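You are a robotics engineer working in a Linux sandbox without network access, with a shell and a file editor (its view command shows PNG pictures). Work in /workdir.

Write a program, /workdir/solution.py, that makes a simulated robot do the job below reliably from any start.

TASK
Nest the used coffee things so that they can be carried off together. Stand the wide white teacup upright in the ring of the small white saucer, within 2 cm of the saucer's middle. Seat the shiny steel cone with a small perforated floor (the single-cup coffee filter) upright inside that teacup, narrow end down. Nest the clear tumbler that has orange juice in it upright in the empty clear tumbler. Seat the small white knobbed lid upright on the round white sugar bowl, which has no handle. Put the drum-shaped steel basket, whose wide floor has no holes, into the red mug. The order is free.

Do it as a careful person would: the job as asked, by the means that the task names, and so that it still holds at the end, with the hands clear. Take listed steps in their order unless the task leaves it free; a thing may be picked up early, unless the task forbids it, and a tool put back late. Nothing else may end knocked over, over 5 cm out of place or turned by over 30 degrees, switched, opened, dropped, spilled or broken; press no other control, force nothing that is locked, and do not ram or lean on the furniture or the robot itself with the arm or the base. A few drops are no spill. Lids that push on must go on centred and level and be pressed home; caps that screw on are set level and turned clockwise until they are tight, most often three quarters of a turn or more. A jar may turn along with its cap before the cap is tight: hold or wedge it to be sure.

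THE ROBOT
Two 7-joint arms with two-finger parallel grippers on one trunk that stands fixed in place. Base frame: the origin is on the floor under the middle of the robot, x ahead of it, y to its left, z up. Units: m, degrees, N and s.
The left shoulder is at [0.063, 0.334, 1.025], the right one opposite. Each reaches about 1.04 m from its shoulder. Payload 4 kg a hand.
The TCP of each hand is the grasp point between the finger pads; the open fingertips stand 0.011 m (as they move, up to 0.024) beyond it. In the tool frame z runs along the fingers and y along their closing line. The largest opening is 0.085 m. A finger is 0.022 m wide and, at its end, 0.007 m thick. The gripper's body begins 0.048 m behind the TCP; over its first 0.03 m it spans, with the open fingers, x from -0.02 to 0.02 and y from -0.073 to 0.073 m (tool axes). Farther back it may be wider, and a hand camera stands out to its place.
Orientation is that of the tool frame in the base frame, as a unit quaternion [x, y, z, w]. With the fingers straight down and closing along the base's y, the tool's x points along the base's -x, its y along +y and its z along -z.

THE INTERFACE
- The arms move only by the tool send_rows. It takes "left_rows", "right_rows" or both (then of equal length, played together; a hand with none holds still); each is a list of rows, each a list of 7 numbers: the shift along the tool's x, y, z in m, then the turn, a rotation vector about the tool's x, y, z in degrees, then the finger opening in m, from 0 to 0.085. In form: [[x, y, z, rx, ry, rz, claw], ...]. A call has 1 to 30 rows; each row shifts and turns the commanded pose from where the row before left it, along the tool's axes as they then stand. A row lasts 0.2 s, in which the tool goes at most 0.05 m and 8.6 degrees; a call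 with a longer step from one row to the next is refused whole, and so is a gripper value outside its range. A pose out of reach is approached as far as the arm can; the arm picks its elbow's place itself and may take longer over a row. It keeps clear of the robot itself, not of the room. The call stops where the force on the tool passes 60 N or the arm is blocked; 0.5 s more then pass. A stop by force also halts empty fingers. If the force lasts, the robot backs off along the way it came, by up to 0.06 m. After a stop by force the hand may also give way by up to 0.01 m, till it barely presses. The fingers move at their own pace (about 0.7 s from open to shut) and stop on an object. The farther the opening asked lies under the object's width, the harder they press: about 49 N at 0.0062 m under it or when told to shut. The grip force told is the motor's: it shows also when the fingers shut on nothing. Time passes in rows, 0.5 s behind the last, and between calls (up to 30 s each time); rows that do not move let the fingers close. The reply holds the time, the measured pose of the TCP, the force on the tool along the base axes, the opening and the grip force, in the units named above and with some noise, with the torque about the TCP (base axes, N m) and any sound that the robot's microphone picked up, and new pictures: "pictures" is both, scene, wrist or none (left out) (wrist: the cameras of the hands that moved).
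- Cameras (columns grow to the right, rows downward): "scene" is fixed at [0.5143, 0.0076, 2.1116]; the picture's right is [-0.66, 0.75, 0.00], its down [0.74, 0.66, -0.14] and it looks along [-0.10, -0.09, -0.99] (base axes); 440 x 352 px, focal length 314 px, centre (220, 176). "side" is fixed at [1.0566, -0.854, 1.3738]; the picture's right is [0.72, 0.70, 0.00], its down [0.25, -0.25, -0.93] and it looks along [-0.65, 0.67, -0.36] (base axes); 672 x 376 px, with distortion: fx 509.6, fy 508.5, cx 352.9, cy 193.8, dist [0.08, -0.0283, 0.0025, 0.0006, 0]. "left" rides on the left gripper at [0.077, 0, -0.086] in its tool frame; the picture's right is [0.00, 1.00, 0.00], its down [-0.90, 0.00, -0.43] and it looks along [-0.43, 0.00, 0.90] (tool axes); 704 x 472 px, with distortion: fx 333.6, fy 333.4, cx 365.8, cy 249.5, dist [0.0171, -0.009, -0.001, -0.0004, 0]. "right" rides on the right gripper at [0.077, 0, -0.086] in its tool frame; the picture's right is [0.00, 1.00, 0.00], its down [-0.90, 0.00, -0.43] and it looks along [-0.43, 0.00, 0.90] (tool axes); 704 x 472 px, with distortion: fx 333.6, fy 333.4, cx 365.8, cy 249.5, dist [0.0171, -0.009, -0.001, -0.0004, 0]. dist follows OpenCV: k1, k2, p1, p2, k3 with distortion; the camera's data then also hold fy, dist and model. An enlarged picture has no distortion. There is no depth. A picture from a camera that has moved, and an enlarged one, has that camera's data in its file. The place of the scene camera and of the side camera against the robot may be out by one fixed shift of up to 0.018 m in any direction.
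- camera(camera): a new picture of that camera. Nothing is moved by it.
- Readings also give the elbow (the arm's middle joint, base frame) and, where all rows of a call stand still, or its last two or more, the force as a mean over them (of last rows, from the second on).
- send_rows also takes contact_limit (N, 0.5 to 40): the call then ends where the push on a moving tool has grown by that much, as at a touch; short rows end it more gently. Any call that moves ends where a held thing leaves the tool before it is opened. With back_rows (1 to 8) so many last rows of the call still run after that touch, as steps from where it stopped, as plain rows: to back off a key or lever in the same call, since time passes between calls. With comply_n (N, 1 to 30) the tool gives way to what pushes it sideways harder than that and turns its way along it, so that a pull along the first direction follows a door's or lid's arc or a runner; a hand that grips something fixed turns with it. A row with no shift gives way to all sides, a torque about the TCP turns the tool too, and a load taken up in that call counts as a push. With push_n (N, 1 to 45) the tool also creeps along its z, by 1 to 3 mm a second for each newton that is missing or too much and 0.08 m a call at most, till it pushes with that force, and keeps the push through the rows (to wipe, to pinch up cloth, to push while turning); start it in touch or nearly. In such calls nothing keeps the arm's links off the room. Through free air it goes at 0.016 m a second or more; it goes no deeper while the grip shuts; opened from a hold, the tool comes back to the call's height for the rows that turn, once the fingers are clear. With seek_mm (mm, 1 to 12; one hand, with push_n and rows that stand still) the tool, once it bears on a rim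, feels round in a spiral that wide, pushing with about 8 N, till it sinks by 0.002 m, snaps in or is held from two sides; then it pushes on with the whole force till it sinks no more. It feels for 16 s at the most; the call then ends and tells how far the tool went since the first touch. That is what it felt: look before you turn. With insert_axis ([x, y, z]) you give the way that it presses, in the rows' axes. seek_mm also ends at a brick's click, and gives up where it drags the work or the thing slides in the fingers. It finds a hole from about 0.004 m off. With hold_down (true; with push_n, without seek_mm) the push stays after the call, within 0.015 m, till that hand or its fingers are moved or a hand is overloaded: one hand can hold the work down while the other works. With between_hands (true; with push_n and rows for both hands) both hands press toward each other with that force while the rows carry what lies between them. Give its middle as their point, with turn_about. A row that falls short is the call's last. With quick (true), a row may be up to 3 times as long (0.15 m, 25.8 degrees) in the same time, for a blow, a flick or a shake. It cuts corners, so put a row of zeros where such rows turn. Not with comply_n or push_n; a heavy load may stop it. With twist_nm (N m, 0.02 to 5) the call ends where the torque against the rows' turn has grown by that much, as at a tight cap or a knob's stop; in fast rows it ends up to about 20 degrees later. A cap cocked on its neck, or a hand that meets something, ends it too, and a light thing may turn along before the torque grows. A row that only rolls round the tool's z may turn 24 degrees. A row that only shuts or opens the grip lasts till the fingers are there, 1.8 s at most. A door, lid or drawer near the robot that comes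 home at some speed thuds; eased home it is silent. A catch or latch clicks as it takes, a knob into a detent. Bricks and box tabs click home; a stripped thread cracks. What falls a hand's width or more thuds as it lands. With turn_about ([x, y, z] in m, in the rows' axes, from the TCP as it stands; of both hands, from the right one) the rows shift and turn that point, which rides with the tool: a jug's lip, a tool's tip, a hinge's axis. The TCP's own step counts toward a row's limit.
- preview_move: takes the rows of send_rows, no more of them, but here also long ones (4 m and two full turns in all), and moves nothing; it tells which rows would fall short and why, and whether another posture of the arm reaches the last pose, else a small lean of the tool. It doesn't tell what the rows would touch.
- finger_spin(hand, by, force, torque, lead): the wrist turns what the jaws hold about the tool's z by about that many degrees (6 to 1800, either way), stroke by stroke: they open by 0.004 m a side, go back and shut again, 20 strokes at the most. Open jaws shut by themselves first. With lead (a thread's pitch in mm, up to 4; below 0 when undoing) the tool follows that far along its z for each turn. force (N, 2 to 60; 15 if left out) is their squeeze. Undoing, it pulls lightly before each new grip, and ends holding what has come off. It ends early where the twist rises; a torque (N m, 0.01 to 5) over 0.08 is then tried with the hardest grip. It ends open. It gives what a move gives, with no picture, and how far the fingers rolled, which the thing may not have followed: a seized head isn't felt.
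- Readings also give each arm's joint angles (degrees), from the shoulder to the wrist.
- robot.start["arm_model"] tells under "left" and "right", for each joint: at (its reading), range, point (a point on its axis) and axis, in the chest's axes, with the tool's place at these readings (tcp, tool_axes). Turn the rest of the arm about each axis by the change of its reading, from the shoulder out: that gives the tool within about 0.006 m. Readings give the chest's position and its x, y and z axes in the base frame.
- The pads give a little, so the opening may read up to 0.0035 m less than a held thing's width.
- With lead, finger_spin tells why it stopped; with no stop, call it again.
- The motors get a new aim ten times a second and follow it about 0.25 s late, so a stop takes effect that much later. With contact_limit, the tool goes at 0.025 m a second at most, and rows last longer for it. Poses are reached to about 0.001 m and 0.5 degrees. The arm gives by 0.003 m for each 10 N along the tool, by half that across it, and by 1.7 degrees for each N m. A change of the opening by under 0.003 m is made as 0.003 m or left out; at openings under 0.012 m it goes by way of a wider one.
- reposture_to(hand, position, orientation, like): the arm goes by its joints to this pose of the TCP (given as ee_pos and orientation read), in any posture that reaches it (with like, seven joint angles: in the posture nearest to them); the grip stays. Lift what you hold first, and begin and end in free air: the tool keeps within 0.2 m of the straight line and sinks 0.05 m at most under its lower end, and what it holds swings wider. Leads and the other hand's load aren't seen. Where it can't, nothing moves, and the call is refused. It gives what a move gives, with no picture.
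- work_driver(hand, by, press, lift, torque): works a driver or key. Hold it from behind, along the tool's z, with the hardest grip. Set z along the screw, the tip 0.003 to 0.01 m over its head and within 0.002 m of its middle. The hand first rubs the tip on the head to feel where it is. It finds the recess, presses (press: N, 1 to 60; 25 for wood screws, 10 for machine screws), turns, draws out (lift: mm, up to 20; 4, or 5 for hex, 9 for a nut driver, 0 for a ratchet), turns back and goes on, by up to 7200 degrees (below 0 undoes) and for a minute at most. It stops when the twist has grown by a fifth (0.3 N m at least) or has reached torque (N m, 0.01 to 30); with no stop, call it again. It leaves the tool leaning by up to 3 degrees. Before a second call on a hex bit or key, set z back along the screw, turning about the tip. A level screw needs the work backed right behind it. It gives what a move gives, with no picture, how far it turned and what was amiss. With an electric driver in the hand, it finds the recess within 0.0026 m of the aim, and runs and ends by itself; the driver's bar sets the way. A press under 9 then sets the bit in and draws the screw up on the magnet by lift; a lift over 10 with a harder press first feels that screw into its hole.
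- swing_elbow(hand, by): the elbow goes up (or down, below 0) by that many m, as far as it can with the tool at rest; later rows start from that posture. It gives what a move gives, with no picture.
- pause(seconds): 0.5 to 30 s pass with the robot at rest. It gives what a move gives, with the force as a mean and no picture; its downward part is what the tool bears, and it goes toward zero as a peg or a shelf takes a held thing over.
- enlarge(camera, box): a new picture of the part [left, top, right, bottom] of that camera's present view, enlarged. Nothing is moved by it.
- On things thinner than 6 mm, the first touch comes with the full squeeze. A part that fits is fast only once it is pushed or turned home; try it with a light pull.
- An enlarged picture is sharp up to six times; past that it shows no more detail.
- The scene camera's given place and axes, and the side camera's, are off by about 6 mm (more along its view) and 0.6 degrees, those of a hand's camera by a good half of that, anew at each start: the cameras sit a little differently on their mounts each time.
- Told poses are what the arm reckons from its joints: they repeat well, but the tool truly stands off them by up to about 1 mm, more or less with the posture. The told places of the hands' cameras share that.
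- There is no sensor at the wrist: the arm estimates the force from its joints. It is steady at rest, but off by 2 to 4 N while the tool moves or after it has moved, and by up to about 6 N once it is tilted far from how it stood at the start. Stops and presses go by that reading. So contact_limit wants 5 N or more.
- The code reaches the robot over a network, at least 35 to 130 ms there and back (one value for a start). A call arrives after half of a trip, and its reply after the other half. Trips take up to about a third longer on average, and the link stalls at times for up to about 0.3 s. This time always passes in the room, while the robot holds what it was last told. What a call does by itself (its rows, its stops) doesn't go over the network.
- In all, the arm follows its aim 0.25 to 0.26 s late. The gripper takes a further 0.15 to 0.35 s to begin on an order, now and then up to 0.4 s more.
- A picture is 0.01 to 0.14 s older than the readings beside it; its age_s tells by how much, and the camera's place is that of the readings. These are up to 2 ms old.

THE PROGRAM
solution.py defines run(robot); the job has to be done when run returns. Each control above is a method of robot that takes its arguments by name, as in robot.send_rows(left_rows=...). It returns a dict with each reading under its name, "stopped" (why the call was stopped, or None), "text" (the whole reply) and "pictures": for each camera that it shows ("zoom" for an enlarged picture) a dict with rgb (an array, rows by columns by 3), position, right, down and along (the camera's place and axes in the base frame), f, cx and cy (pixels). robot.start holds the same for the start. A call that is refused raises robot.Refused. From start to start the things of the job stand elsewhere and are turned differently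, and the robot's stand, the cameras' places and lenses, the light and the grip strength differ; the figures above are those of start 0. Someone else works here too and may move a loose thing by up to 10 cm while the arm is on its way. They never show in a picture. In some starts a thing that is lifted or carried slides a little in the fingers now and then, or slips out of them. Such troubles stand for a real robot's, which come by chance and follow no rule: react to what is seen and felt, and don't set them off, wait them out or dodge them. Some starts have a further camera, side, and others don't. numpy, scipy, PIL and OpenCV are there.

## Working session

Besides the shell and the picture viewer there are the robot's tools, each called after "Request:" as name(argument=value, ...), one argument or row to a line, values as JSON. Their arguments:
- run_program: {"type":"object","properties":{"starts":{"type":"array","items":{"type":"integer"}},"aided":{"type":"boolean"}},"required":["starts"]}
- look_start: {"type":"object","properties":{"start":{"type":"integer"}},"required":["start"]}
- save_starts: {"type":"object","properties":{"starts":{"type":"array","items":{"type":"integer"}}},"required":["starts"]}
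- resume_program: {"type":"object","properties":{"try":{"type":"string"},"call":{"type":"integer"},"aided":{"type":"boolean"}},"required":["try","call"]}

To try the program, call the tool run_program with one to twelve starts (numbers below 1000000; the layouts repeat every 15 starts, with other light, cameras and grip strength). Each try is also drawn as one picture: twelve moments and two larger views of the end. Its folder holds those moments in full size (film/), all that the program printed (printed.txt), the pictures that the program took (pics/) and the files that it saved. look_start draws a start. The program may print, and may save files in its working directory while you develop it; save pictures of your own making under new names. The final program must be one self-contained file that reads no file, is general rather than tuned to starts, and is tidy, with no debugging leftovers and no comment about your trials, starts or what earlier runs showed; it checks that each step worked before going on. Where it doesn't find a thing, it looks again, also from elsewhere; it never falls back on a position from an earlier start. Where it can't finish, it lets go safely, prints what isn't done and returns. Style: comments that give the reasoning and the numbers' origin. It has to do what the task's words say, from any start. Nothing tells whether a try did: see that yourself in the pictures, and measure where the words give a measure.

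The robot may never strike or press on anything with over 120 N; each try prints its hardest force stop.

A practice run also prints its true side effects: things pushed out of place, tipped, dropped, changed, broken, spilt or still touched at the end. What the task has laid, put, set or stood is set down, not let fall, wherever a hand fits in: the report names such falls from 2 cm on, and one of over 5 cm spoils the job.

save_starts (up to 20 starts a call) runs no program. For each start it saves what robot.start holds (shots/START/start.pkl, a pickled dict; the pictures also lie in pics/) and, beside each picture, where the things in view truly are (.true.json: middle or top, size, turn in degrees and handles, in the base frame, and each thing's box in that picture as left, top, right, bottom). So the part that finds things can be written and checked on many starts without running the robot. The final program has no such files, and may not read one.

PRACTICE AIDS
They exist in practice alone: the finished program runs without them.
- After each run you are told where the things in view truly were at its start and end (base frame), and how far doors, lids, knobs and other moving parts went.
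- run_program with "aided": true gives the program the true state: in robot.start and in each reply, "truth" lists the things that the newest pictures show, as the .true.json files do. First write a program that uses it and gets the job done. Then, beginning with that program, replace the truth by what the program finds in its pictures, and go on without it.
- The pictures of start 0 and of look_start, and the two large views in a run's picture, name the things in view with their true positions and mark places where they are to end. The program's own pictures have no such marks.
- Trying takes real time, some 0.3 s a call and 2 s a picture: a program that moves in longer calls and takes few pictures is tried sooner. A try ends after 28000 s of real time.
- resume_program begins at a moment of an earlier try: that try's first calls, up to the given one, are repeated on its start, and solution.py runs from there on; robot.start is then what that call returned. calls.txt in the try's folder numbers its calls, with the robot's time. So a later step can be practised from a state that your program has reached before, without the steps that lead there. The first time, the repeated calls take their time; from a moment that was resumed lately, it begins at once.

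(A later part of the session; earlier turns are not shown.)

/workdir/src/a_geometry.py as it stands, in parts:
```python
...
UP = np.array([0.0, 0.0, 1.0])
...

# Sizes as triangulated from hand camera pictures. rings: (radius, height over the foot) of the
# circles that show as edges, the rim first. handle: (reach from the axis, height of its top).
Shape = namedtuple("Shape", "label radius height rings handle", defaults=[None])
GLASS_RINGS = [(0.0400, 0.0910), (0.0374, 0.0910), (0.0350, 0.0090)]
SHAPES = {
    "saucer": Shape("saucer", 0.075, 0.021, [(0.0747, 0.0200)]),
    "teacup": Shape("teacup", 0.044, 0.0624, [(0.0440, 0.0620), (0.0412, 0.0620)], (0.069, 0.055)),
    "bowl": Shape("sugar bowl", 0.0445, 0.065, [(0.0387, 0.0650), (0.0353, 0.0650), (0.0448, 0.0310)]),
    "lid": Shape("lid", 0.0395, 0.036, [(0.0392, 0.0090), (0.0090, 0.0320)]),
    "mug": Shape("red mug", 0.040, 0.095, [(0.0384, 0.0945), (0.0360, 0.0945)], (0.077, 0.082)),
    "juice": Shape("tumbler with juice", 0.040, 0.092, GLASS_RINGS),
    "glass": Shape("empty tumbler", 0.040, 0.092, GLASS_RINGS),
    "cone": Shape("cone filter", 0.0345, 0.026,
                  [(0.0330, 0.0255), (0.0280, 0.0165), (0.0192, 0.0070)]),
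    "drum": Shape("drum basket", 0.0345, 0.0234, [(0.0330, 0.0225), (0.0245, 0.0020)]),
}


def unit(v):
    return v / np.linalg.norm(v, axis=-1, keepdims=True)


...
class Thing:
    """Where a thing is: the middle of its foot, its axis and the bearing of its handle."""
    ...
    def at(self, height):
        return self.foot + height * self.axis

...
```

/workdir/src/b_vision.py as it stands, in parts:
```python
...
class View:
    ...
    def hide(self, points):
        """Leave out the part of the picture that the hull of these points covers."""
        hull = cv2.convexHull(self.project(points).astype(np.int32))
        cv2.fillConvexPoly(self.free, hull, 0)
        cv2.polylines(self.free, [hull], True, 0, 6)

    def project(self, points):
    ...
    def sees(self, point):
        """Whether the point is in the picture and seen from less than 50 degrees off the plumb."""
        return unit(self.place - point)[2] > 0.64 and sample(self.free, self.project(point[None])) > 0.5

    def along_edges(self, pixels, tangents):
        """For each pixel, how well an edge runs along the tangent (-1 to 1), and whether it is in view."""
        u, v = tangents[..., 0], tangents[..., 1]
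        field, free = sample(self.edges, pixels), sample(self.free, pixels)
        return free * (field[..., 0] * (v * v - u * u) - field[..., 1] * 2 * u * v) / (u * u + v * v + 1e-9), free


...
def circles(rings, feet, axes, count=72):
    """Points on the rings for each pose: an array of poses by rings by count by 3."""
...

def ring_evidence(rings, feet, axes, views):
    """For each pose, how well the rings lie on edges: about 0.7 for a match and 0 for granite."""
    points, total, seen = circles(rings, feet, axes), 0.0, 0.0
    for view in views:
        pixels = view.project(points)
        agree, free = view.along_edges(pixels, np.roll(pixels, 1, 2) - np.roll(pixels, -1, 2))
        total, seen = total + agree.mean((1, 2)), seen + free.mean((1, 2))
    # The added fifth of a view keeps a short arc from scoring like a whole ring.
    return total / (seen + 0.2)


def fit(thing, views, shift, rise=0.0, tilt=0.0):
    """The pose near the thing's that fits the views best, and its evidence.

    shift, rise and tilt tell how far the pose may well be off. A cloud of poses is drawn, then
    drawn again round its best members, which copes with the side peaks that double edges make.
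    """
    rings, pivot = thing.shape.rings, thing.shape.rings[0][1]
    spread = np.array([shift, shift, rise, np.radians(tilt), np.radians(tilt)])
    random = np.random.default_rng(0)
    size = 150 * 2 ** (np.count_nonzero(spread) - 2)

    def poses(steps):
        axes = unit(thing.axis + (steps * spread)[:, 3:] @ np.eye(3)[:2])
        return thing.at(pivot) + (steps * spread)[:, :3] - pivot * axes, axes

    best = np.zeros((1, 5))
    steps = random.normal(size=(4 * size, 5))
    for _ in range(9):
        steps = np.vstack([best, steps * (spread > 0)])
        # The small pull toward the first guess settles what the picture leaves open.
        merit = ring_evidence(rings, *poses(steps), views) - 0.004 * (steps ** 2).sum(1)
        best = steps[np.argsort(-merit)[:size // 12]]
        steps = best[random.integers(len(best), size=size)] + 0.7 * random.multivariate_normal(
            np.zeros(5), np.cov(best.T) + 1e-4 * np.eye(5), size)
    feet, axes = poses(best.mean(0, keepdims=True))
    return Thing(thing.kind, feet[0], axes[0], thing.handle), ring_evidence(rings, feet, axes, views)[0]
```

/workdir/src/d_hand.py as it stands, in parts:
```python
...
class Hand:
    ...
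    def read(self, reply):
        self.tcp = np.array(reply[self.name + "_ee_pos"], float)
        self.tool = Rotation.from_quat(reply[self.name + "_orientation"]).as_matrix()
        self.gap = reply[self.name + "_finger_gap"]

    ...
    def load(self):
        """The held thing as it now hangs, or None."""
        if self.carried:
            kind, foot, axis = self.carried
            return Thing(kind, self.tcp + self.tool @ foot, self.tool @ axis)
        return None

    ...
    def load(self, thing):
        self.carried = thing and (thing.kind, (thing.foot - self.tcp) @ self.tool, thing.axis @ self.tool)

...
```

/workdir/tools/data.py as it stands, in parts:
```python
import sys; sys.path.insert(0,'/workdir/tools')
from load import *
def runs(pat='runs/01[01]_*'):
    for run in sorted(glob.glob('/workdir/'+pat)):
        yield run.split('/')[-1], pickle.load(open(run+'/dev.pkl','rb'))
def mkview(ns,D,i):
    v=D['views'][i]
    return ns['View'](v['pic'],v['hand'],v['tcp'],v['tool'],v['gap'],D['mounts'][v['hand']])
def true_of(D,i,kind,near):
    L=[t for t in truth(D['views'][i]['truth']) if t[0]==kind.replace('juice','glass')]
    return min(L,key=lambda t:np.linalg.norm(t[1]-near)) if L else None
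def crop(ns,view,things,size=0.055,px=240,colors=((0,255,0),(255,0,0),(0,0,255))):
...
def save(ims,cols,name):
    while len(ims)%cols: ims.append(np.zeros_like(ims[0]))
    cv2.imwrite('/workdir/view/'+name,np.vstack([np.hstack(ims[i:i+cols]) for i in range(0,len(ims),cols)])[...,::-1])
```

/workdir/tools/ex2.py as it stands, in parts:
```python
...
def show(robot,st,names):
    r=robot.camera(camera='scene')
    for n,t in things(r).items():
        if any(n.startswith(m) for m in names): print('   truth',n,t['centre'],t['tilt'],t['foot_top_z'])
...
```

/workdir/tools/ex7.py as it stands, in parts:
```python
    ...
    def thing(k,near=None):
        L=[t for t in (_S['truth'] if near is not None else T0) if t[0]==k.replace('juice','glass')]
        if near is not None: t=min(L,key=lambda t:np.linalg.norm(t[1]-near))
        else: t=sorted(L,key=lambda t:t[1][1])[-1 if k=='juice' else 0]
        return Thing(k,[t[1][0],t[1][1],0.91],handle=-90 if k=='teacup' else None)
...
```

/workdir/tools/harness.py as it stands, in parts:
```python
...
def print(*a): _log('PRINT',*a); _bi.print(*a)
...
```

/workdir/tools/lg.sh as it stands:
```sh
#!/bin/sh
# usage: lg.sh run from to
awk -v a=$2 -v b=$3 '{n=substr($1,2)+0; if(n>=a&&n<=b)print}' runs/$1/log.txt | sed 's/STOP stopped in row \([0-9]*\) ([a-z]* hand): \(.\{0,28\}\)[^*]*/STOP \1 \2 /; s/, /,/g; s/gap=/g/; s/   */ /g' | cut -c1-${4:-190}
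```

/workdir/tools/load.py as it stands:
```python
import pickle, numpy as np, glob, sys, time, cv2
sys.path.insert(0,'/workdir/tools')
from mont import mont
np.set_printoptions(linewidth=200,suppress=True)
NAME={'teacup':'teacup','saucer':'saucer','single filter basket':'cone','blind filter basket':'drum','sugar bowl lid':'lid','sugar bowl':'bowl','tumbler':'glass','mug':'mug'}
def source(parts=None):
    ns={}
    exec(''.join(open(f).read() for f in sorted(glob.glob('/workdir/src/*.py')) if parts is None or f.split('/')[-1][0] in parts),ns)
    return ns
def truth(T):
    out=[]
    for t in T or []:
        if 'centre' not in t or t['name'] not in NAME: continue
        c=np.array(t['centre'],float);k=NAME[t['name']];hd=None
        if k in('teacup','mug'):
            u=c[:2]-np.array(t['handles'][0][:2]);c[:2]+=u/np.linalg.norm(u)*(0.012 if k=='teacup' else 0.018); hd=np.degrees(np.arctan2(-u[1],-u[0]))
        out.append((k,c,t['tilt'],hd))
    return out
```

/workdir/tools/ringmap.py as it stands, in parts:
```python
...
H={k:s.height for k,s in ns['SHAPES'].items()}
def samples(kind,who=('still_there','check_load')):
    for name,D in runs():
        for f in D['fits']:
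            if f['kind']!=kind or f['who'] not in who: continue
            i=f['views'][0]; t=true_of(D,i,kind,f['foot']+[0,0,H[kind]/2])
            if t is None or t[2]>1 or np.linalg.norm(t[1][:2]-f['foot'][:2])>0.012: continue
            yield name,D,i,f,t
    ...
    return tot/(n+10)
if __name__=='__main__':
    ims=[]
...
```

```bash
cd /workdir && grep -h "X cup\|X touched" runs/013_*/log.txt | cut -d' ' -f3- | sed 's/, /,/g'; grep -h "X prec" runs/013_start4[56]/log.txt | cut -d' ' -f3- | sed 's/, /,/g'; for s in 45 46 47 48 49 50 51 52; do echo $s; grep -h "X lid\|X juice" runs/013_start$s/log.txt | cut -d' ' -f4- | sed 's/, /,/g; s/ foot [0-9.]*//g; s/\[.right hand\|\[.left hand//' | cut -c1-175; done
```

```text
X cup deep 0.028 roll 12 gap 0.0044 shift [-1.0,1.0,-2.0] tilt 3
X cup deep 0.032 roll 14 gap 0.0044 shift [0.0,3.0,-3.0] tilt 5
X cup deep 0.028 roll 8 gap 0.0044 shift [-0.0,-2.0,-0.0] tilt 0
X cup deep 0.032 roll 10 gap 0.0044 shift [-0.0,-1.0,-1.0] tilt 1
X cup deep 0.028 roll 10 gap 0.0 shift [30.0,47.0,29.0] tilt 0
X cup deep 0.032 roll 12 gap 0.0051 shift [1.0,-0.0,-1.0] tilt 3
X cup deep 0.028 roll 12 gap 0.0051 shift [-0.0,2.0,-3.0] tilt 4
X cup deep 0.032 roll 10 gap 0.0055 shift [0.0,0.0,-0.0] tilt 2
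X cup deep 0.028 roll 10 gap 0.0 shift [44.0,63.0,31.0] tilt 0
X cup deep 0.032 roll 14 gap 0.0043 shift [0.0,3.0,-4.0] tilt 5
X cup deep 0.028 roll 8 gap 0.0044 shift [0.0,-1.0,0.0] tilt 0
X cup deep 0.032 roll 10 gap 0.0044 shift [1.0,-0.0,-0.0] tilt 1
X cup deep 0.028 roll 10 gap 0.0052 shift [0.0,-1.0,-0.0] tilt 2
X cup deep 0.032 roll 10 gap 0.0056 shift [0.0,1.0,-1.0] tilt 2
X cup deep 0.028 roll 12 gap 0.0053 shift [1.0,1.0,-3.0] tilt 4
X cup deep 0.032 roll 16 gap 0.0053 shift [0.0,4.0,-5.0] tilt 7
X prec [[0.5,0.0,-0.6],[0.2,0.0,0.3],[-0.9,-0.5,-0.8],[1.0,0.0,0.6],[0.9,0.0,0.5]]
X prec [[-1.0,0.5,-0.2],[0.3,-0.2,-0.1],[0.3,-0.1,-0.1],[0.3,-0.1,-0.1],[0.3,-0.1,-0.1]]
X prec [[0.3,0.3,-0.7],[-0.4,-0.0,0.4],[0.7,0.3,-0.5],[-0.6,-0.0,0.8],[-0.5,-0.0,0.8]]
X prec [[-0.5,-0.1,-1.1],[0.4,0.4,-0.1],[-0.2,-1.1,0.7],[0.8,1.2,0.1],[0.4,0.5,-0.2]]
45
lid 0.0015 touch [-1.5,0.5,-6.8] [0.517,0.057,0.928] tilt 0 bowl [0.634,0.049,0.942] tilt 0
lid seek [6.8,1.8,-62.1] [0.517,0.057,0.928] tilt 0 bowl [0.632,0.053,0.943] tilt 0 stopped in row 3 (left hand): it sank and bears again,or is held from two sides; the comman
lid 0.003 touch [2.6,0.2,-5.7] [0.517,0.057,0.928] tilt 0 bowl [0.632,0.052,0.942] tilt 0
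lid seek [0.9,1.6,-62.7] [0.517,0.057,0.928] tilt 0 bowl [0.623,0.059,0.943] tilt 0 None ["left joints allow a turn about the tool's z of: [200.0,-200.0]",'the left tool went 
 job.let_go(h); _log('X lid end',tr('lid',seat)); job.park(h)
46
lid 0.0015 touch [-0.4,1.0,0.1] [0.662,-0.07,0.986] tilt 0 bowl [0.662,-0.07,0.942] tilt 0
lid seek [0.0,0.9,-0.7] [0.663,-0.07,0.986] tilt 0 bowl [0.664,-0.07,0.943] tilt 0 None ["right joints allow a turn about the tool's z of: [200.0,-180.0]",'the right tool went
lid 0.003 touch [1.7,2.5,6.3] [0.666,-0.069,0.993] tilt 0 bowl [0.663,-0.07,0.942] tilt 0
lid seek [-2.5,-3.9,0.9] [0.662,-0.074,0.988] tilt 3 bowl [0.664,-0.073,0.943] tilt 1 stopped in row 3 (right hand): it sank and bears again,or is held from two sides; the com
lid end [0.664,-0.073,0.986] tilt 0
juice 0.067 15 gap 0.0792 shift [-0.0,2.0,0.0] tilt 0
juice carried shift [-0.0,1.0,1.0] tilt 1
juice 0.004 touch [-4.1,1.3,17.4] [0.581,-0.554,1.048] tilt 1 host [0.586,-0.554,0.956] tilt 0
juice seek [-2.9,-3.3,6.0] [0.577,-0.557,1.037] tilt 5 host [0.576,-0.556,0.956] tilt 0 stopped in row 3 (right hand): it sank and bears again,or is held from two sides; the c
juice end [0.578,-0.557,1.029] tilt 4
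47
lid 0.0015 touch [-0.9,1.2,0.0] [0.546,-0.007,0.986] tilt 0 bowl [0.547,-0.008,0.942] tilt 0
lid seek [-0.5,0.1,-0.5] [0.546,-0.008,0.986] tilt 0 bowl [0.547,-0.007,0.943] tilt 0 None ["right joints allow a turn about the tool's z of: [220.0,-220.0]",'the right tool w
lid 0.003 touch [1.8,2.6,6.5] [0.549,-0.005,0.993] tilt 0 bowl [0.546,-0.008,0.942] tilt 0
lid seek [5.4,-1.2,1.0] [0.553,-0.008,0.988] tilt 3 bowl [0.554,-0.006,0.943] tilt 0 stopped in row 3 (right hand): it sank and bears again,or is held from two sides; the comm
lid end [0.554,-0.007,0.986] tilt 0
juice 0.067 15 gap 0.078 shift [-9.0,-0.0,21.0] tilt 0
48
lid 0.0015 touch [-1.7,-0.2,-0.2] [0.582,0.029,0.986] tilt 0 bowl [0.583,0.03,0.942] tilt 0
lid seek [-0.8,-0.1,-1.3] [0.583,0.029,0.986] tilt 0 bowl [0.584,0.03,0.943] tilt 0 None ["left joints allow a turn about the tool's z of: [210.0,-180.0]",'the left tool went 
lid 0.003 touch [2.8,0.3,5.4] [0.587,0.03,0.993] tilt 0 bowl [0.582,0.03,0.942] tilt 0
lid seek [4.6,5.2,-1.1] [0.589,0.035,0.986] tilt 0 bowl [0.587,0.034,0.943] tilt 0 stopped in row 3 (left hand): it sank and bears again,or is held from two sides; the command
lid end [0.588,0.035,0.986] tilt 0
juice 0.062 0 gap 0.0775 shift [-0.0,-1.0,0.0] tilt 0
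juice carried shift [-0.0,-1.0,1.0] tilt 0
juice 0.002 touch [-0.1,-0.6,5.2] [0.577,-0.377,1.036] tilt 0 host [0.578,-0.377,0.956] tilt 0
juice seek [-1.5,-8.6,0.8] [0.574,-0.385,1.032] tilt 3 host [0.573,-0.384,0.957] tilt 1 None ["right joints allow a turn about the tool's z of: [220.0,-180.0]",'the right tool
juice end [0.575,-0.383,1.031] tilt 5
49
lid 0.0015 touch [0.9,-0.4,0.1] [0.601,0.03,0.986] tilt 0 bowl [0.6,0.03,0.942] tilt 0
lid seek [0.6,-1.4,-1.6] [0.601,0.029,0.986] tilt 0 bowl [0.602,0.029,0.943] tilt 0 None ["left joints allow a turn about the tool's z of: [200.0,-190.0]",'the left tool went 
lid 0.003 touch [-1.0,-3.3,5.5] [0.601,0.026,0.993] tilt 0 bowl [0.602,0.029,0.942] tilt 0
lid seek [-5.0,-1.4,0.2] [0.598,0.027,0.988] tilt 3 bowl [0.601,0.028,0.943] tilt 1 stopped in row 3 (left hand): it sank and bears again,or is held from two sides; the comman
lid end [0.601,0.026,0.986] tilt 0
juice 0.067 0 gap 0.0789 shift [-0.0,-1.0,0.0] tilt 0
juice carried shift [-0.0,-0.0,0.0] tilt 0
juice 0.004 touch [-2.1,3.7,17.9] [0.48,-0.448,1.048] tilt 1 host [0.481,-0.452,0.956] tilt 0
juice seek [2.4,-0.6,15.3] [0.478,-0.451,1.046] tilt 8 host [0.48,-0.452,0.956] tilt 0 None ["right joints allow a turn about the tool's z of: [240.0,-160.0]",'the right tool 
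juice end [0.5,-0.453,1.034] tilt 46
50
lid 0.0015 touch [0.0,-1.3,-0.0] [0.583,-0.019,0.986] tilt 0 bowl [0.584,-0.018,0.943] tilt 0
lid seek [-0.3,-1.6,0.1] [0.583,-0.019,0.986] tilt 0 bowl [0.584,-0.019,0.943] tilt 0 None ["right joints allow a turn about the tool's z of: [200.0,-230.0]",'the right tool w
lid 0.003 touch [-1.1,3.2,6.7] [0.582,-0.015,0.993] tilt 0 bowl [0.583,-0.02,0.942] tilt 0
lid seek [-4.7,2.2,-0.1] [0.578,-0.016,0.986] tilt 0 bowl [0.579,-0.017,0.943] tilt 0 stopped in row 3 (right hand): it sank and bears again,or is held from two sides; the com
lid end [0.578,-0.016,0.986] tilt 0
juice 0.062 15 gap 0.078 shift [0.0,0.0,-1.0] tilt 0
juice carried shift [2.0,0.0,0.0] tilt 0
juice 0.002 touch [2.4,0.8,18.3] [0.481,-0.492,1.048] tilt 0 host [0.477,-0.492,0.956] tilt 0
juice seek [-0.4,-1.3,0.2] [0.478,-0.494,1.03] tilt 1 host [0.478,-0.493,0.956] tilt 0 stopped in row 3 (right hand): it sank and bears again,or is held from two sides; the co
juice end [0.478,-0.494,1.03] tilt 1
51
lid 0.0015 touch [-1.3,0.3,0.1] [0.579,-0.04,0.986] tilt 0 bowl [0.58,-0.04,0.942] tilt 0
lid seek [-1.2,0.5,-1.6] [0.579,-0.04,0.986] tilt 0 bowl [0.579,-0.039,0.943] tilt 0 None ["right joints allow a turn about the tool's z of: [180.0,-210.0]",'the right tool we
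lid 0.003 touch [-2.5,-1.6,5.3] [0.577,-0.041,0.993] tilt 1 bowl [0.579,-0.039,0.942] tilt 0
lid seek [-0.2,-1.0,-2.1] [0.579,-0.04,0.986] tilt 0 bowl [0.578,-0.039,0.942] tilt 0 stopped in row 3 (right hand): it sank and bears again,or is held from two sides; the com
lid end [0.579,-0.04,0.986] tilt 0
juice 0.067 15 gap 0.0788 shift [-1.0,-0.0,0.0] tilt 0
juice carried shift [0.0,-0.0,1.0] tilt 0
juice 0.004 touch [-2.7,2.4,17.1] [0.449,-0.467,1.048] tilt 1 host [0.453,-0.47,0.956] tilt 0
juice seek [1.1,3.9,16.0] [0.449,-0.465,1.047] tilt 6 host [0.453,-0.47,0.956] tilt 1 None ["right joints allow a turn about the tool's z of: [180.0,-170.0]",'the right tool w
juice end [0.46,-0.479,1.036] tilt 23
52
lid 0.0015 touch [1.7,0.3,6.7] [0.569,0.028,0.993] tilt 0 bowl [0.567,0.027,0.942] tilt 0
lid seek [-0.8,-3.1,-0.5] [0.567,0.025,0.986] tilt 0 bowl [0.568,0.025,0.943] tilt 0 stopped in row 3 (left hand): it sank and bears again,or is held from two sides; the comma
lid 0.003 touch [-0.3,3.0,6.5] [0.568,0.029,0.993] tilt 1 bowl [0.568,0.025,0.942] tilt 0
lid seek [0.8,2.7,-0.9] [0.569,0.028,0.986] tilt 0 bowl [0.568,0.028,0.942] tilt 0 stopped in row 3 (left hand): it sank and bears again,or is held from two sides; the command
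lid end [0.569,0.028,0.986] tilt 0
juice 0.067 15 gap 0.0792 shift [0.0,0.0,-0.0] tilt 0
juice carried shift [-1.0,-0.0,-1.0] tilt 0
juice 0.002 touch [-1.3,-2.1,18.5] [0.435,-0.247,1.048] tilt 0 host [0.437,-0.244,0.956] tilt 0
juice seek [2.3,0.4,3.7] [0.436,-0.246,1.034] tilt 5 host [0.435,-0.246,0.957] tilt 2 stopped in row 3 (right hand): it sank and bears again,or is held from two sides; the com
juice end [0.438,-0.243,1.032] tilt 7
```

```bash
cd /workdir && tools/lg.sh 013_start47 64 72 210; cat > /tmp/a.py <<'EOF'
import sys; sys.path.insert(0,'/workdir/tools')
from data import *
ims=[]
for s,idx in ((47,[-2,-1]),(46,[-6,-5,-4,-3]),(49,[-6,-5,-4])):
    D=pickle.load(open(f'/workdir/runs/013_start{s}/dev.pkl','rb'))
    for i in idx: 
        im=cv2.resize(D['views'][i]['pic']['rgb'],(440,295),interpolation=cv2.INTER_AREA); cv2.putText(im,f"{s} {i}",(2,12),0,0.45,(255,0,0),1); ims.append(im)
save(ims,3,'j.png')
EOF
python /tmp/a.py
```

```text
[64 117.3] r move<travel n=9 p=[0.4776,-0.1876,1.0653] g0.0852 gf=0.0 F=[-0.4,-0.7,-0.1] j=[33,8,19,96,-7,62,18] 
[66 118.6] r move<grab n=2 p=[0.4778,-0.1858,1.0225] g0.0852 gf=0.0 F=[-0.5,-2.5,-0.1] j=[32,9,19,102,-9,53,20] 
[68 122.5] r feel<grab n=12 p=[0.4773,-0.1862,0.9762] g0.0852 gf=0.0 F=[-0.7,-2.1,-0.1] j=[33,12,21,108,-12,45,24] 
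[69 125.0] r fingers<grab n=3 p=[0.4773,-0.1859,0.9761] g0.0789 gf=42.5 F=[-0.9,-1.9,0.3] j=[33,12,21,108,-12,45,23] 
[70 126.4] r move<grab n=4 p=[0.4773,-0.1852,0.9985] g0.078 gf=16.2 F=[-0.2,-1.0,0.8] j=[34,11,21,105,-10,49,22] *glass [0.474,-0.187,0.956] tilt 0 foot 0.91
[71 126.4] X juice 0.067 15 gap 0.078 shift [-9.0,-0.0,21.0] tilt 0
[72 128.7] r move<travel n=5 p=[0.4775,-0.1853,1.0853] g0.0684 gf=0.0 F=[-0.7,-1.4,-1.2] j=[34,7,21,93,-7,65,18] STOP 5 the held thing left the tool *glass [0.564,-0.141,0.948] tilt 86 foot 0.9
[72 128.7] Traceback (most recent call last):
```

View /workdir/view/j.png

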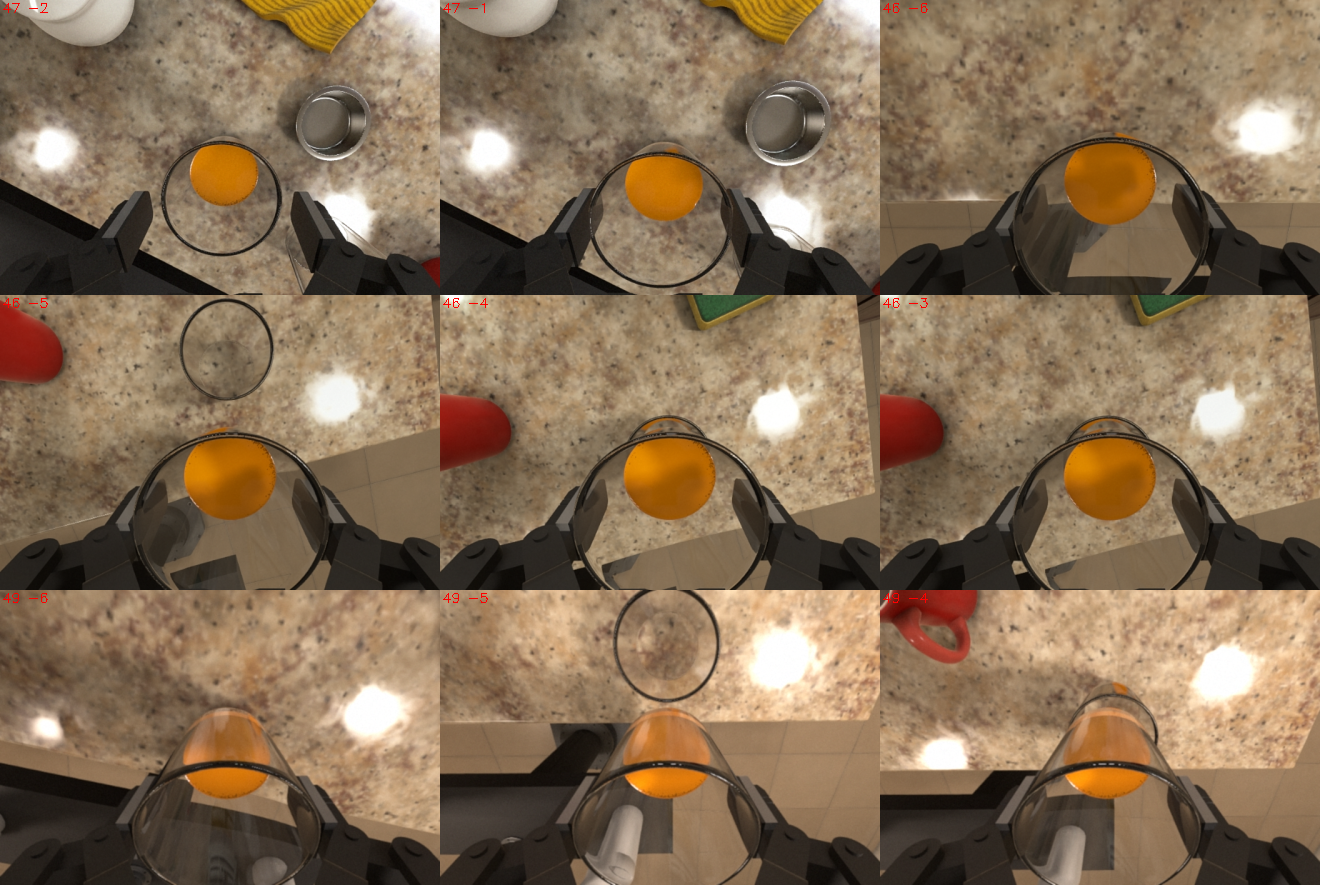

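```bash
cd /workdir && python tools/ringmap.py glass teacup bowl mug saucer | cut -c1-130
python - <<'EOF'
import re
p='/workdir/src/a_geometry.py'; s=open(p).read()
a=s.index('# Sizes as triangulated'); b=s.index('def unit')
s=s[:a]+'''# Sizes as triangulated from hand camera pictures. rings: (radius, height over the foot) of the
# circles that show as edges, the rim first. mouth: the radius of the opening through which a
# basket's lower rings show. handle: (reach from the axis, height of its top).
Shape = namedtuple("Shape", "label radius height rings mouth handle", defaults=[None, None])
TUMBLER_RIM = [(0.0400, 0.0912), (0.0374, 0.0918)]
SHAPES = {
    "saucer": Shape("saucer", 0.075, 0.021, [(0.0747, 0.0200)]),
    "teacup": Shape("teacup", 0.044, 0.0624, [(0.0440, 0.0620), (0.0412, 0.0620)], handle=(0.069, 0.055)),
    "bowl": Shape("sugar bowl", 0.0445, 0.065, [(0.0387, 0.0650), (0.0353, 0.0650), (0.0448, 0.0310)]),
    "lid": Shape("lid", 0.0395, 0.036, [(0.0390, 0.0095), (0.0095, 0.0320)]),
    "mug": Shape("red mug", 0.040, 0.095, [(0.0384, 0.0945), (0.0360, 0.0945)], handle=(0.077, 0.082)),
    "juice": Shape("tumbler with juice", 0.040, 0.092, TUMBLER_RIM + [(0.0340, 0.0215)]),
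    "glass": Shape("empty tumbler", 0.040, 0.092, TUMBLER_RIM + [(0.0350, 0.0090)]),
    "cone": Shape("cone filter", 0.0345, 0.026,
                  [(0.0340, 0.0260), (0.0297, 0.0255), (0.0283, 0.0155), (0.0195, 0.0080)], mouth=0.029),
    "drum": Shape("drum basket", 0.0345, 0.0234,
                  [(0.0343, 0.0235), (0.0293, 0.0230), (0.0260, 0.0030)], mouth=0.029),
}


'''+s[b:]
open(p,'w').write(s)
p='/workdir/src/b_vision.py'; s=open(p).read()
a=s.index('def ring_evidence'); b=s.index('def fit(')
s=s[:a]+'''def ring_evidence(shape, feet, axes, views):
    """For each pose, how well the shape's rings lie on edges: about 0.7 for a match and 0 for granite."""
    points, total, seen = circles(shape.rings, feet, axes), 0.0, 0.0
    depths = shape.height - np.array(shape.rings)[:, 1:]
    for view in views:
        pixels = view.project(points)
        agree, free = view.along_edges(pixels, np.roll(pixels, 1, 2) - np.roll(pixels, -1, 2))
        if shape.mouth:
            # Follow each ray up to the rim's plane, for the first pose alone: the others lie near it.
            ways = view.place - points[0]
            exits = points[0] + ways * (depths / (ways @ axes[0]))[..., None] - feet[0] - shape.height * axes[0]
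            shown = (depths < 0.002) | (np.linalg.norm(exits, axis=-1) < shape.mouth)
            agree, free = agree * shown, free * shown
        total, seen = total + agree.mean((1, 2)), seen + free.mean((1, 2))
    # The added fifth of a view keeps a short arc from scoring like a whole ring.
    return total / (seen + 0.2)


'''+s[b:]
s=s.replace("rings, pivot = thing.shape.rings, thing.shape.rings[0][1]","pivot = thing.shape.rings[0][1]").replace("ring_evidence(rings, *poses","ring_evidence(thing.shape, *poses").replace("ring_evidence(rings, feet, axes, views)[0]","ring_evidence(thing.shape, feet, axes, views)[0]")
open(p,'w').write(s)
EOF
cat > tools/evalfit.py <<'EOF'
import sys; sys.path.insert(0,'/workdir/tools')
from data import *
ns=source('abc'); Thing=ns['Thing']; H={k:s.height for k,s in ns['SHAPES'].items()}
def cases(kind,who,pat='runs/01[01]_*'):
    rng=np.random.default_rng(1)
    for name,D in runs(pat):
        for f in D['fits']:
            if f['kind']!=kind or f['who']!=who: continue
            i=f['views'][0]; t=true_of(D,i,kind,f['foot']+[0,0,H[kind]/2])
            if t is None or np.linalg.norm(t[1][:2]-f['foot'][:2])>0.012 or t[2]>(1 if who=='still_there' else 2): continue
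            v=mkview(ns,D,i); vv=D['views'][i]
            if vv['carried'] and vv['carried'][0]!=kind:
                k,ft,ax=vv['carried']; sh=ns['SHAPES'][k]
                v.hide(ns['circles']([(sh.radius,0),(sh.radius,sh.rings[0][1])],(vv['tcp']+vv['tool']@ft)[None],(vv['tool']@ax)[None],24).reshape(-1,3))
            foot=t[1]-[0,0,H[kind]/2]
            if who=='still_there': foot[2]=0.91
            yield name,i,v,foot,t[2],rng,vv
def report(kind,who,pat='runs/01[01]_*',show=False):
    E=[]
    for name,i,v,foot,tilt,rng,vv in cases(kind,who,pat):
        if who=='still_there': r,sc=ns['fit'](Thing(kind,foot+np.r_[rng.normal(size=2)*0.001,0]),[v],0.003)
        else: r,sc=ns['fit'](Thing(kind,foot+rng.normal(size=3)*0.001),[v],0.003,0.003,4)
        x=ns['unit'](np.r_[vv['tool'][:2,0],0]); B=np.array([x,np.cross([0,0,1],x),[0,0,1]])
        E.append(np.r_[B@(r.at(H[kind]/2)-foot-[0,0,H[kind]/2])*1000,np.degrees(B[:2]@r.axis),sc])
        if show and (np.abs(E[-1][:3]).max()>2 or r.tilt>4): print('   ',name,i,E[-1].round(2))
    E=np.array(E); print(f"{kind:6s} {who:11s} n={len(E)} mean {E[:,:5].mean(0).round(1)} sd {E[:,:5].std(0).round(1)} max {np.abs(E[:,:5]).max(0).round(1)} score {np.percentile(E[:,5],[0,10,50]).round(2)}")
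if __name__=='__main__':
    for a in sys.argv[1:]:
        k,w=a.split(':'); report(k,{'s':'still_there','h':'check_load'}[w[0]],show=len(w)>1)
EOF
(python tools/evalfit.py drum:s cone:s lid:s juice:s glass:s teacup:s bowl:s mug:s saucer:s lid:h teacup:h > /tmp/o1 &  python tools/evalfit.py drum:h cone:h juice:h > /tmp/o2; wait); cat /tmp/o1 /tmp/o2
```

```text
glass 24
   near (37.5,86.5):0.84 (38.0,95.5):0.82 (40.0,86.5):0.81 (39.5,89.0):0.81 (39.5,75.0):0.80 (39.0,78.0):0.80 (36.0,94.5):0.75 (33
   far (36.0,95.5):0.95 (36.5,93.5):0.94 (37.0,91.0):0.93 (40.0,89.0):0.86 (41.0,84.5):0.85 (41.5,70.0):0.73 (33.5,12.0):0.45 (34.
   both (37.0,90.5):0.86 (37.5,88.0):0.85 (36.0,95.0):0.84 (39.5,90.5):0.82 (40.0,88.0):0.82 (38.5,94.5):0.80 (33.5,11.0):0.47 (33
teacup 45
   near (41.5,65.0):0.59 (41.5,63.0):0.59 (38.5,29.0):0.44 (36.5,48.5):0.42 (43.0,48.0):0.30 (28.0,33.0):0.28 (27.5,38.5):0.27
   far (43.0,61.5):0.69 (38.0,33.5):0.59 (26.5,25.5):0.44 (29.5,21.5):0.43 (27.0,36.5):0.38 (48.0,46.5):0.34 (45.0,5.0):0.31 (41.0
   both (42.0,64.0):0.63 (39.5,32.0):0.50 (35.5,37.0):0.43 (27.5,36.0):0.32 (26.5,25.5):0.31 (28.5,23.0):0.31 (33.5,16.0):0.28 (38
bowl 11
   near (34.5,59.0):0.86 (45.0,35.5):0.84 (37.0,42.5):0.71 (36.5,44.5):0.71 (38.5,59.0):0.67 (43.5,-0.5):0.62 (48.0,9.5):0.53 (41.
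   far (38.0,66.5):0.82 (37.5,44.0):0.78 (33.5,59.5):0.70 (35.5,63.5):0.70 (43.5,46.5):0.65 (44.5,35.0):0.61 (48.5,19.0):0.54 (29.
   both (34.5,57.0):0.75 (35.0,55.0):0.75 (37.0,45.5):0.73 (38.5,65.0):0.71 (45.0,34.5):0.71 (35.0,65.0):0.70 (44.0,44.5):0.66 (44
mug 20
   near (38.0,97.0):0.80 (32.5,15.0):0.78 (32.0,19.0):0.78 (31.5,22.5):0.77 (33.0,11.5):0.77 (33.5,8.0):0.77 (31.0,26.5):0.77 (34.
   far (43.0,82.0):0.83 (39.0,95.5):0.83 (35.0,4.5):0.81 (34.5,7.5):0.81 (35.5,1.5):0.81 (34.0,10.5):0.81 (33.5,13.5):0.81 (36.0,-
   both (38.0,97.5):0.80 (40.5,89.5):0.78 (41.0,87.5):0.78 (31.0,27.5):0.77 (31.5,24.5):0.77 (30.5,30.5):0.77 (32.0,21.0):0.77 (30
saucer 14
   near (73.5,24.5):0.65
   far (75.0,20.0):0.55
   both (74.8,20.5):0.59
drum   still_there n=40 mean [ 0.  -0.3  0.   0.   0. ] sd [0.6 0.5 0.  0.  0. ] max [1.1 2.1 0.  0.  0. ] score [0.48 0.53 0.58]
cone   still_there n=27 mean [-0.5 -0.3  0.   0.   0. ] sd [0.6 0.7 0.  0.  0. ] max [1.5 1.8 0.  0.  0. ] score [0.49 0.57 0.61]
lid    still_there n=39 mean [-0.3 -0.7  0.   0.   0. ] sd [0.5 0.7 0.  0.  0. ] max [1.3 2.2 0.  0.  0. ] score [0.53 0.57 0.66]
juice  still_there n=53 mean [-0.5 -0.3  0.   0.   0. ] sd [1.5 0.4 0.  0.  0. ] max [10.6  1.1  0.   0.   0. ] score [0.34 0.61 0.71]
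glass  still_there n=24 mean [-0.6 -0.7  0.   0.   0. ] sd [0.7 0.7 0.  0.  0. ] max [1.6 1.6 0.  0.  0. ] score [0.45 0.46 0.51]
teacup still_there n=41 mean [-0.4 -0.3 -0.   0.   0. ] sd [0.8 0.9 0.  0.  0. ] max [2.3 2.1 0.  0.  0. ] score [0.43 0.63 0.71]
bowl   still_there n=11 mean [-0.1 -0.6  0.   0.   0. ] sd [0.4 0.6 0.  0.  0. ] max [0.9 1.7 0.  0.  0. ] score [0.58 0.62 0.68]
mug    still_there n=20 mean [-0.4 -0.6 -0.   0.   0. ] sd [0.4 0.6 0.  0.  0. ] max [1.  1.9 0.  0.  0. ] score [0.59 0.65 0.79]
saucer still_there n=14 mean [-0.4 -0.2 -0.   0.   0. ] sd [0.7 0.8 0.  0.  0. ] max [1.6 1.9 0.  0.  0. ] score [0.62 0.74 0.8 ]
lid    check_load  n=41 mean [-0.2 -0.7  0.   1.1 -0.4] sd [0.6 0.6 1.2 1.5 0.9] max [1.7 2.5 4.  6.1 3.1] score [0.46 0.6  0.67]
teacup check_load  n=40 mean [-0.9 -0.5 -0.2 -0.3  0.2] sd [0.9 1.  0.9 0.6 0.4] max [2.6 4.  1.7 1.6 1.1] score [0.54 0.57 0.62]
drum   check_load  n=59 mean [-0.3 -0.4 -0.3 -0.4 -0.1] sd [0.6 0.5 0.6 1.  0.7] max [1.8 1.3 2.  2.6 1.8] score [0.47 0.52 0.57]
cone   check_load  n=36 mean [-0.7 -0.4 -0.3  0.9 -0. ] sd [1.2 0.8 1.1 1.3 1.1] max [3.4 1.8 2.5 3.  2.4] score [0.45 0.46 0.49]
juice  check_load  n=65 mean [ 0.2 -0.5  0.3  0.1  0. ] sd [1.  0.5 0.9 0.5 0.5] max [2.4 1.4 2.7 2.  1.2] score [0.5  0.57 0.62]
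```

```bash
cd /workdir && cat > /tmp/a.py <<'EOF'
import sys; sys.path.insert(0,'/workdir/tools')
from evalfit import *
M=np.array([m for n,D in runs() for m in D['mounts'].values()]); M=M*[1000,1000,1000,333,333,333]
print('mount mean',M.mean(0).round(2),'sd',M.std(0).round(2))
from collections import defaultdict
R=defaultdict(list)
for kind in ('drum','cone','lid','juice','bowl','mug'):
    for name,i,v,foot,tilt,rng,vv in cases(kind,'still_there'):
        r,sc=ns['fit'](Thing(kind,foot),[v],0.002)
        x=ns['unit'](np.r_[vv['tool'][:2,0],0]); B=np.array([x,np.cross([0,0,1],x)])
        e=B@(r.foot-foot)*1000
        if abs(e).max()<4: R[name[-2:],v.hand[0]].append(e)
print(' '.join(f"{k[0]}{k[1]}:{np.mean(e,0).round(1).tolist()}" for k,e in R.items()).replace(', ',','))
print('within sd',np.sqrt(np.mean([np.var(e,0,ddof=1) for e in R.values() if len(e)>2],0)))
EOF
python /tmp/a.py
```

```text
mount mean [ 0.18  0.69 -0.55  0.02 -0.29  0.25] sd [1.8  2.09 5.37 1.14 1.37 1.1 ]
30r:[-0.1,-0.2] 31r:[-0.1,-0.4] 32r:[-0.2,-0.0] 33r:[-0.4,-0.5] 34r:[-0.1,-0.1] 35r:[-0.2,-0.3] 36r:[0.1,-0.4] 37r:[-0.6,-1.4] 38r:[-0.1,-0.3] 39r:[0.0,0.2] 40r:[-0.3,-0.1] 41r:[-0.6,-0.0] 42r:[-0.3,-0.7] 43r:[-0.2,-0.6] 30l:[-0.2,0.1] 31l:[0.3,-0.2] 32l:[-1.1,-1.0] 33l:[0.2,-0.8] 34l:[-1.2,-0.2] 35l:[-0.7,-1.3] 36l:[-1.4,0.1] 37l:[0.2,-1.7] 38l:[-0.4,-1.3] 39l:[-0.1,0.6] 40l:[-0.7,-0.8] 41l:[-0.5,-0.2] 42l:[-0.7,-0.2] 43l:[0.1,-0.3]
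within sd [0.50071691 0.44109639]
```

```bash
cd /workdir && sed -i 's/TUMBLER_RIM + \[(0.0350, 0.0090)\])/TUMBLER_RIM)/; s/(0.0448, 0.0310)/(0.0448, 0.0330)/' src/a_geometry.py && cat > tools/evalsearch.py <<'EOF'
import sys; sys.path.insert(0,'/workdir/tools')
from data import *
from collections import defaultdict
ns=source('abc'); Thing=ns['Thing']; S=ns['SHAPES']; UP=ns['UP']
half=int(sys.argv[1]); out=[]
for n,(name,D) in enumerate(runs(sys.argv[2] if len(sys.argv)>2 else 'runs/01[01]_*')):
    if n%2!=half: continue
    V=[mkview(ns,D,i) for i in range(16)]; T=truth(D['views'][0]['truth'])
    for i in range(16): T+= [t for t in truth(D['views'][i]['truth']) if min(np.linalg.norm(t[1]-q[1]) for q in T)>0.02]
    gl=sorted([t for t in T if t[0]=='glass'],key=lambda t:t[1][1]); T=[t for t in T if t[0]!='glass']+[gl[0],('juice',)+gl[1][1:]]
    for kind in S:
        for foot in ns['rim_candidates'](S[kind],V,D['counter'],(0.55,0),(0.32,0.85)):
            sh=[v for v in V if v.sees(foot+S[kind].height*UP)]
            if len(sh)<2: continue
            th,sc=ns['fit'](Thing(kind,foot),sh,0.002)
            t=min(T,key=lambda t:ns['apart'](t[1],th.foot)); d=ns['apart'](t[1],th.foot)
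            out.append((name[-2:],kind,t[0] if d<0.05 else 'none',d,sc,bool(ns['colours_fit'](th,sh)),th.foot))
pickle.dump(out,open(f'/tmp/es{half}.pkl','wb'))
EOF
cat > tools/essum.py <<'EOF'
import pickle,numpy as np
O=pickle.load(open('/tmp/es0.pkl','rb'))+pickle.load(open('/tmp/es1.pkl','rb'))
for k in dict.fromkeys(o[1] for o in O):
    t=[o for o in O if o[1]==k and o[2]==k and o[3]<0.004]; f=sorted([o for o in O if o[1]==k and not(o[2]==k and o[3]<0.004) and o[5]],key=lambda o:-o[4])
    best={}
    for o in f: best.setdefault(o[2],o)
    print(f"{k:7s} n={len({o[0] for o in t})} true {min(o[4] for o in t):.2f}-{max(o[4] for o in t):.2f} col {all(o[5] for o in t)} err {max(o[3] for o in t)*1000:.1f} | false",' '.join(f"{o[2]}({o[3]*1000:.0f}):{o[4]:.2f}" for o in list(best.values())[:5]))
EOF
time (python tools/evalsearch.py 0 & python tools/evalsearch.py 1; wait); python tools/essum.py
```

```text
saucer  n=14 true 0.99-1.14 col True err 2.0 | false none(354):0.33 bowl(32):0.29 teacup(42):0.28
teacup  n=14 true 0.82-0.94 col True err 2.3 | false bowl(4):0.48 glass(8):0.44 none(335):0.44 mug(17):0.28
bowl    n=14 true 0.76-0.90 col True err 1.8 | false teacup(5):0.42 glass(11):0.28 none(334):0.27
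lid     n=14 true 0.72-0.84 col True err 1.5 | false drum(14):0.27 bowl(15):0.26 teacup(9):0.22 none(294):0.22 mug(24):0.21
mug     n=14 true 0.87-1.01 col True err 1.3 | false 
juice   n=14 true 0.68-0.78 col True err 1.7 | false 
glass   n=14 true 0.71-0.92 col True err 1.4 | false teacup(9):0.47 none(313):0.41 bowl(10):0.41
cone    n=14 true 0.48-0.66 col True err 1.8 | false drum(2):0.41 teacup(7):0.27 bowl(14):0.22 none(269):0.20
drum    n=14 true 0.47-0.64 col True err 2.4 | false cone(2):0.44 teacup(4):0.28 bowl(15):0.25 none(270):0.23
real	1m48.422s
user	3m33.597s
sys	0m1.239s
```

```bash
cd /workdir && cat > /tmp/a.py <<'EOF'
import sys; sys.path.insert(0,'/workdir/tools')
from data import *
ns=source('abc'); Thing=ns['Thing']; S=ns['SHAPES']; UP=ns['UP']
from itertools import combinations
O=pickle.load(open('/tmp/es0.pkl','rb'))+pickle.load(open('/tmp/es1.pkl','rb'))
R={'cone':[],'drum':[]};R2={'cone':[],'drum':[]}
for name,D in runs():
    V=[mkview(ns,D,i) for i in range(16)]
    for k,tw in (('cone','drum'),('drum','cone')):
        o=[o for o in O if o[0]==name[-2:] and o[1]==k and o[2]==k and o[3]<0.004][0]
        sh=[v for v in V if v.sees(o[6]+0.025*UP)]
        def both(views):
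            r=[]
            for kk in (k,tw):
                th,sc=ns['fit'](Thing(kk,o[6]),views,0.002)
                r+=[sc,ns['ring_evidence'](S[kk]._replace(rings=S[kk].rings[2:]),th.foot[None],UP[None],views)[0]]
            return r[0]-r[2],r[1]-r[3]
        R[k].append(both(sh)); R2[k]+= [both(list(c)) for c in list(combinations(sh,2))[:4]]
for k in R: print(k,'all views: margin min',np.min(R[k],0).round(2),'median',np.median(R[k],0).round(2),'| pairs min',np.min(R2[k],0).round(2))
EOF
python /tmp/a.py
```

```text
cone all views: margin min [0.14 0.68] median [0.24 0.75] | pairs min [0.09 0.31]
drum all views: margin min [0.1  0.09] median [0.17 0.31] | pairs min [0.05 0.04]
```

```bash
cd /workdir && cat > /tmp/a.py <<'EOF'
import sys; sys.path.insert(0,'/workdir/tools')
from data import *
ns=source('abc'); Thing=ns['Thing']; ims=[];ims2=[]
for name,D in runs('runs/011_start[34][1249]'):
    f=[f for f in D['fits'] if f['kind']=='mug'][0]; mug=Thing('mug',f['foot'])
    ims.append(crop(ns,mkview(ns,D,f['views'][0]),[mug],0.05,200,[None]))
    g=[f for f in D['fits'] if f['kind']=='drum' and f['who']=='inspect'][0]
    for i in g['views']: ims.append(crop(ns,mkview(ns,D,i),[mug],0.05,200,[None]))
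    for k in ('lid','juice','cone'):
        g=[f for f in D['fits'] if f['kind']==k and f['who']=='inspect']
        ims.append(crop(ns,mkview(ns,D,g[0]['views'][1]),[Thing(k,g[0]['foot'],g[0]['axis'])],0.055,200) if g else ims[0]*0)
save(ims,6,'insp.png')
EOF
python /tmp/a.py
```

```text
(no output)
```

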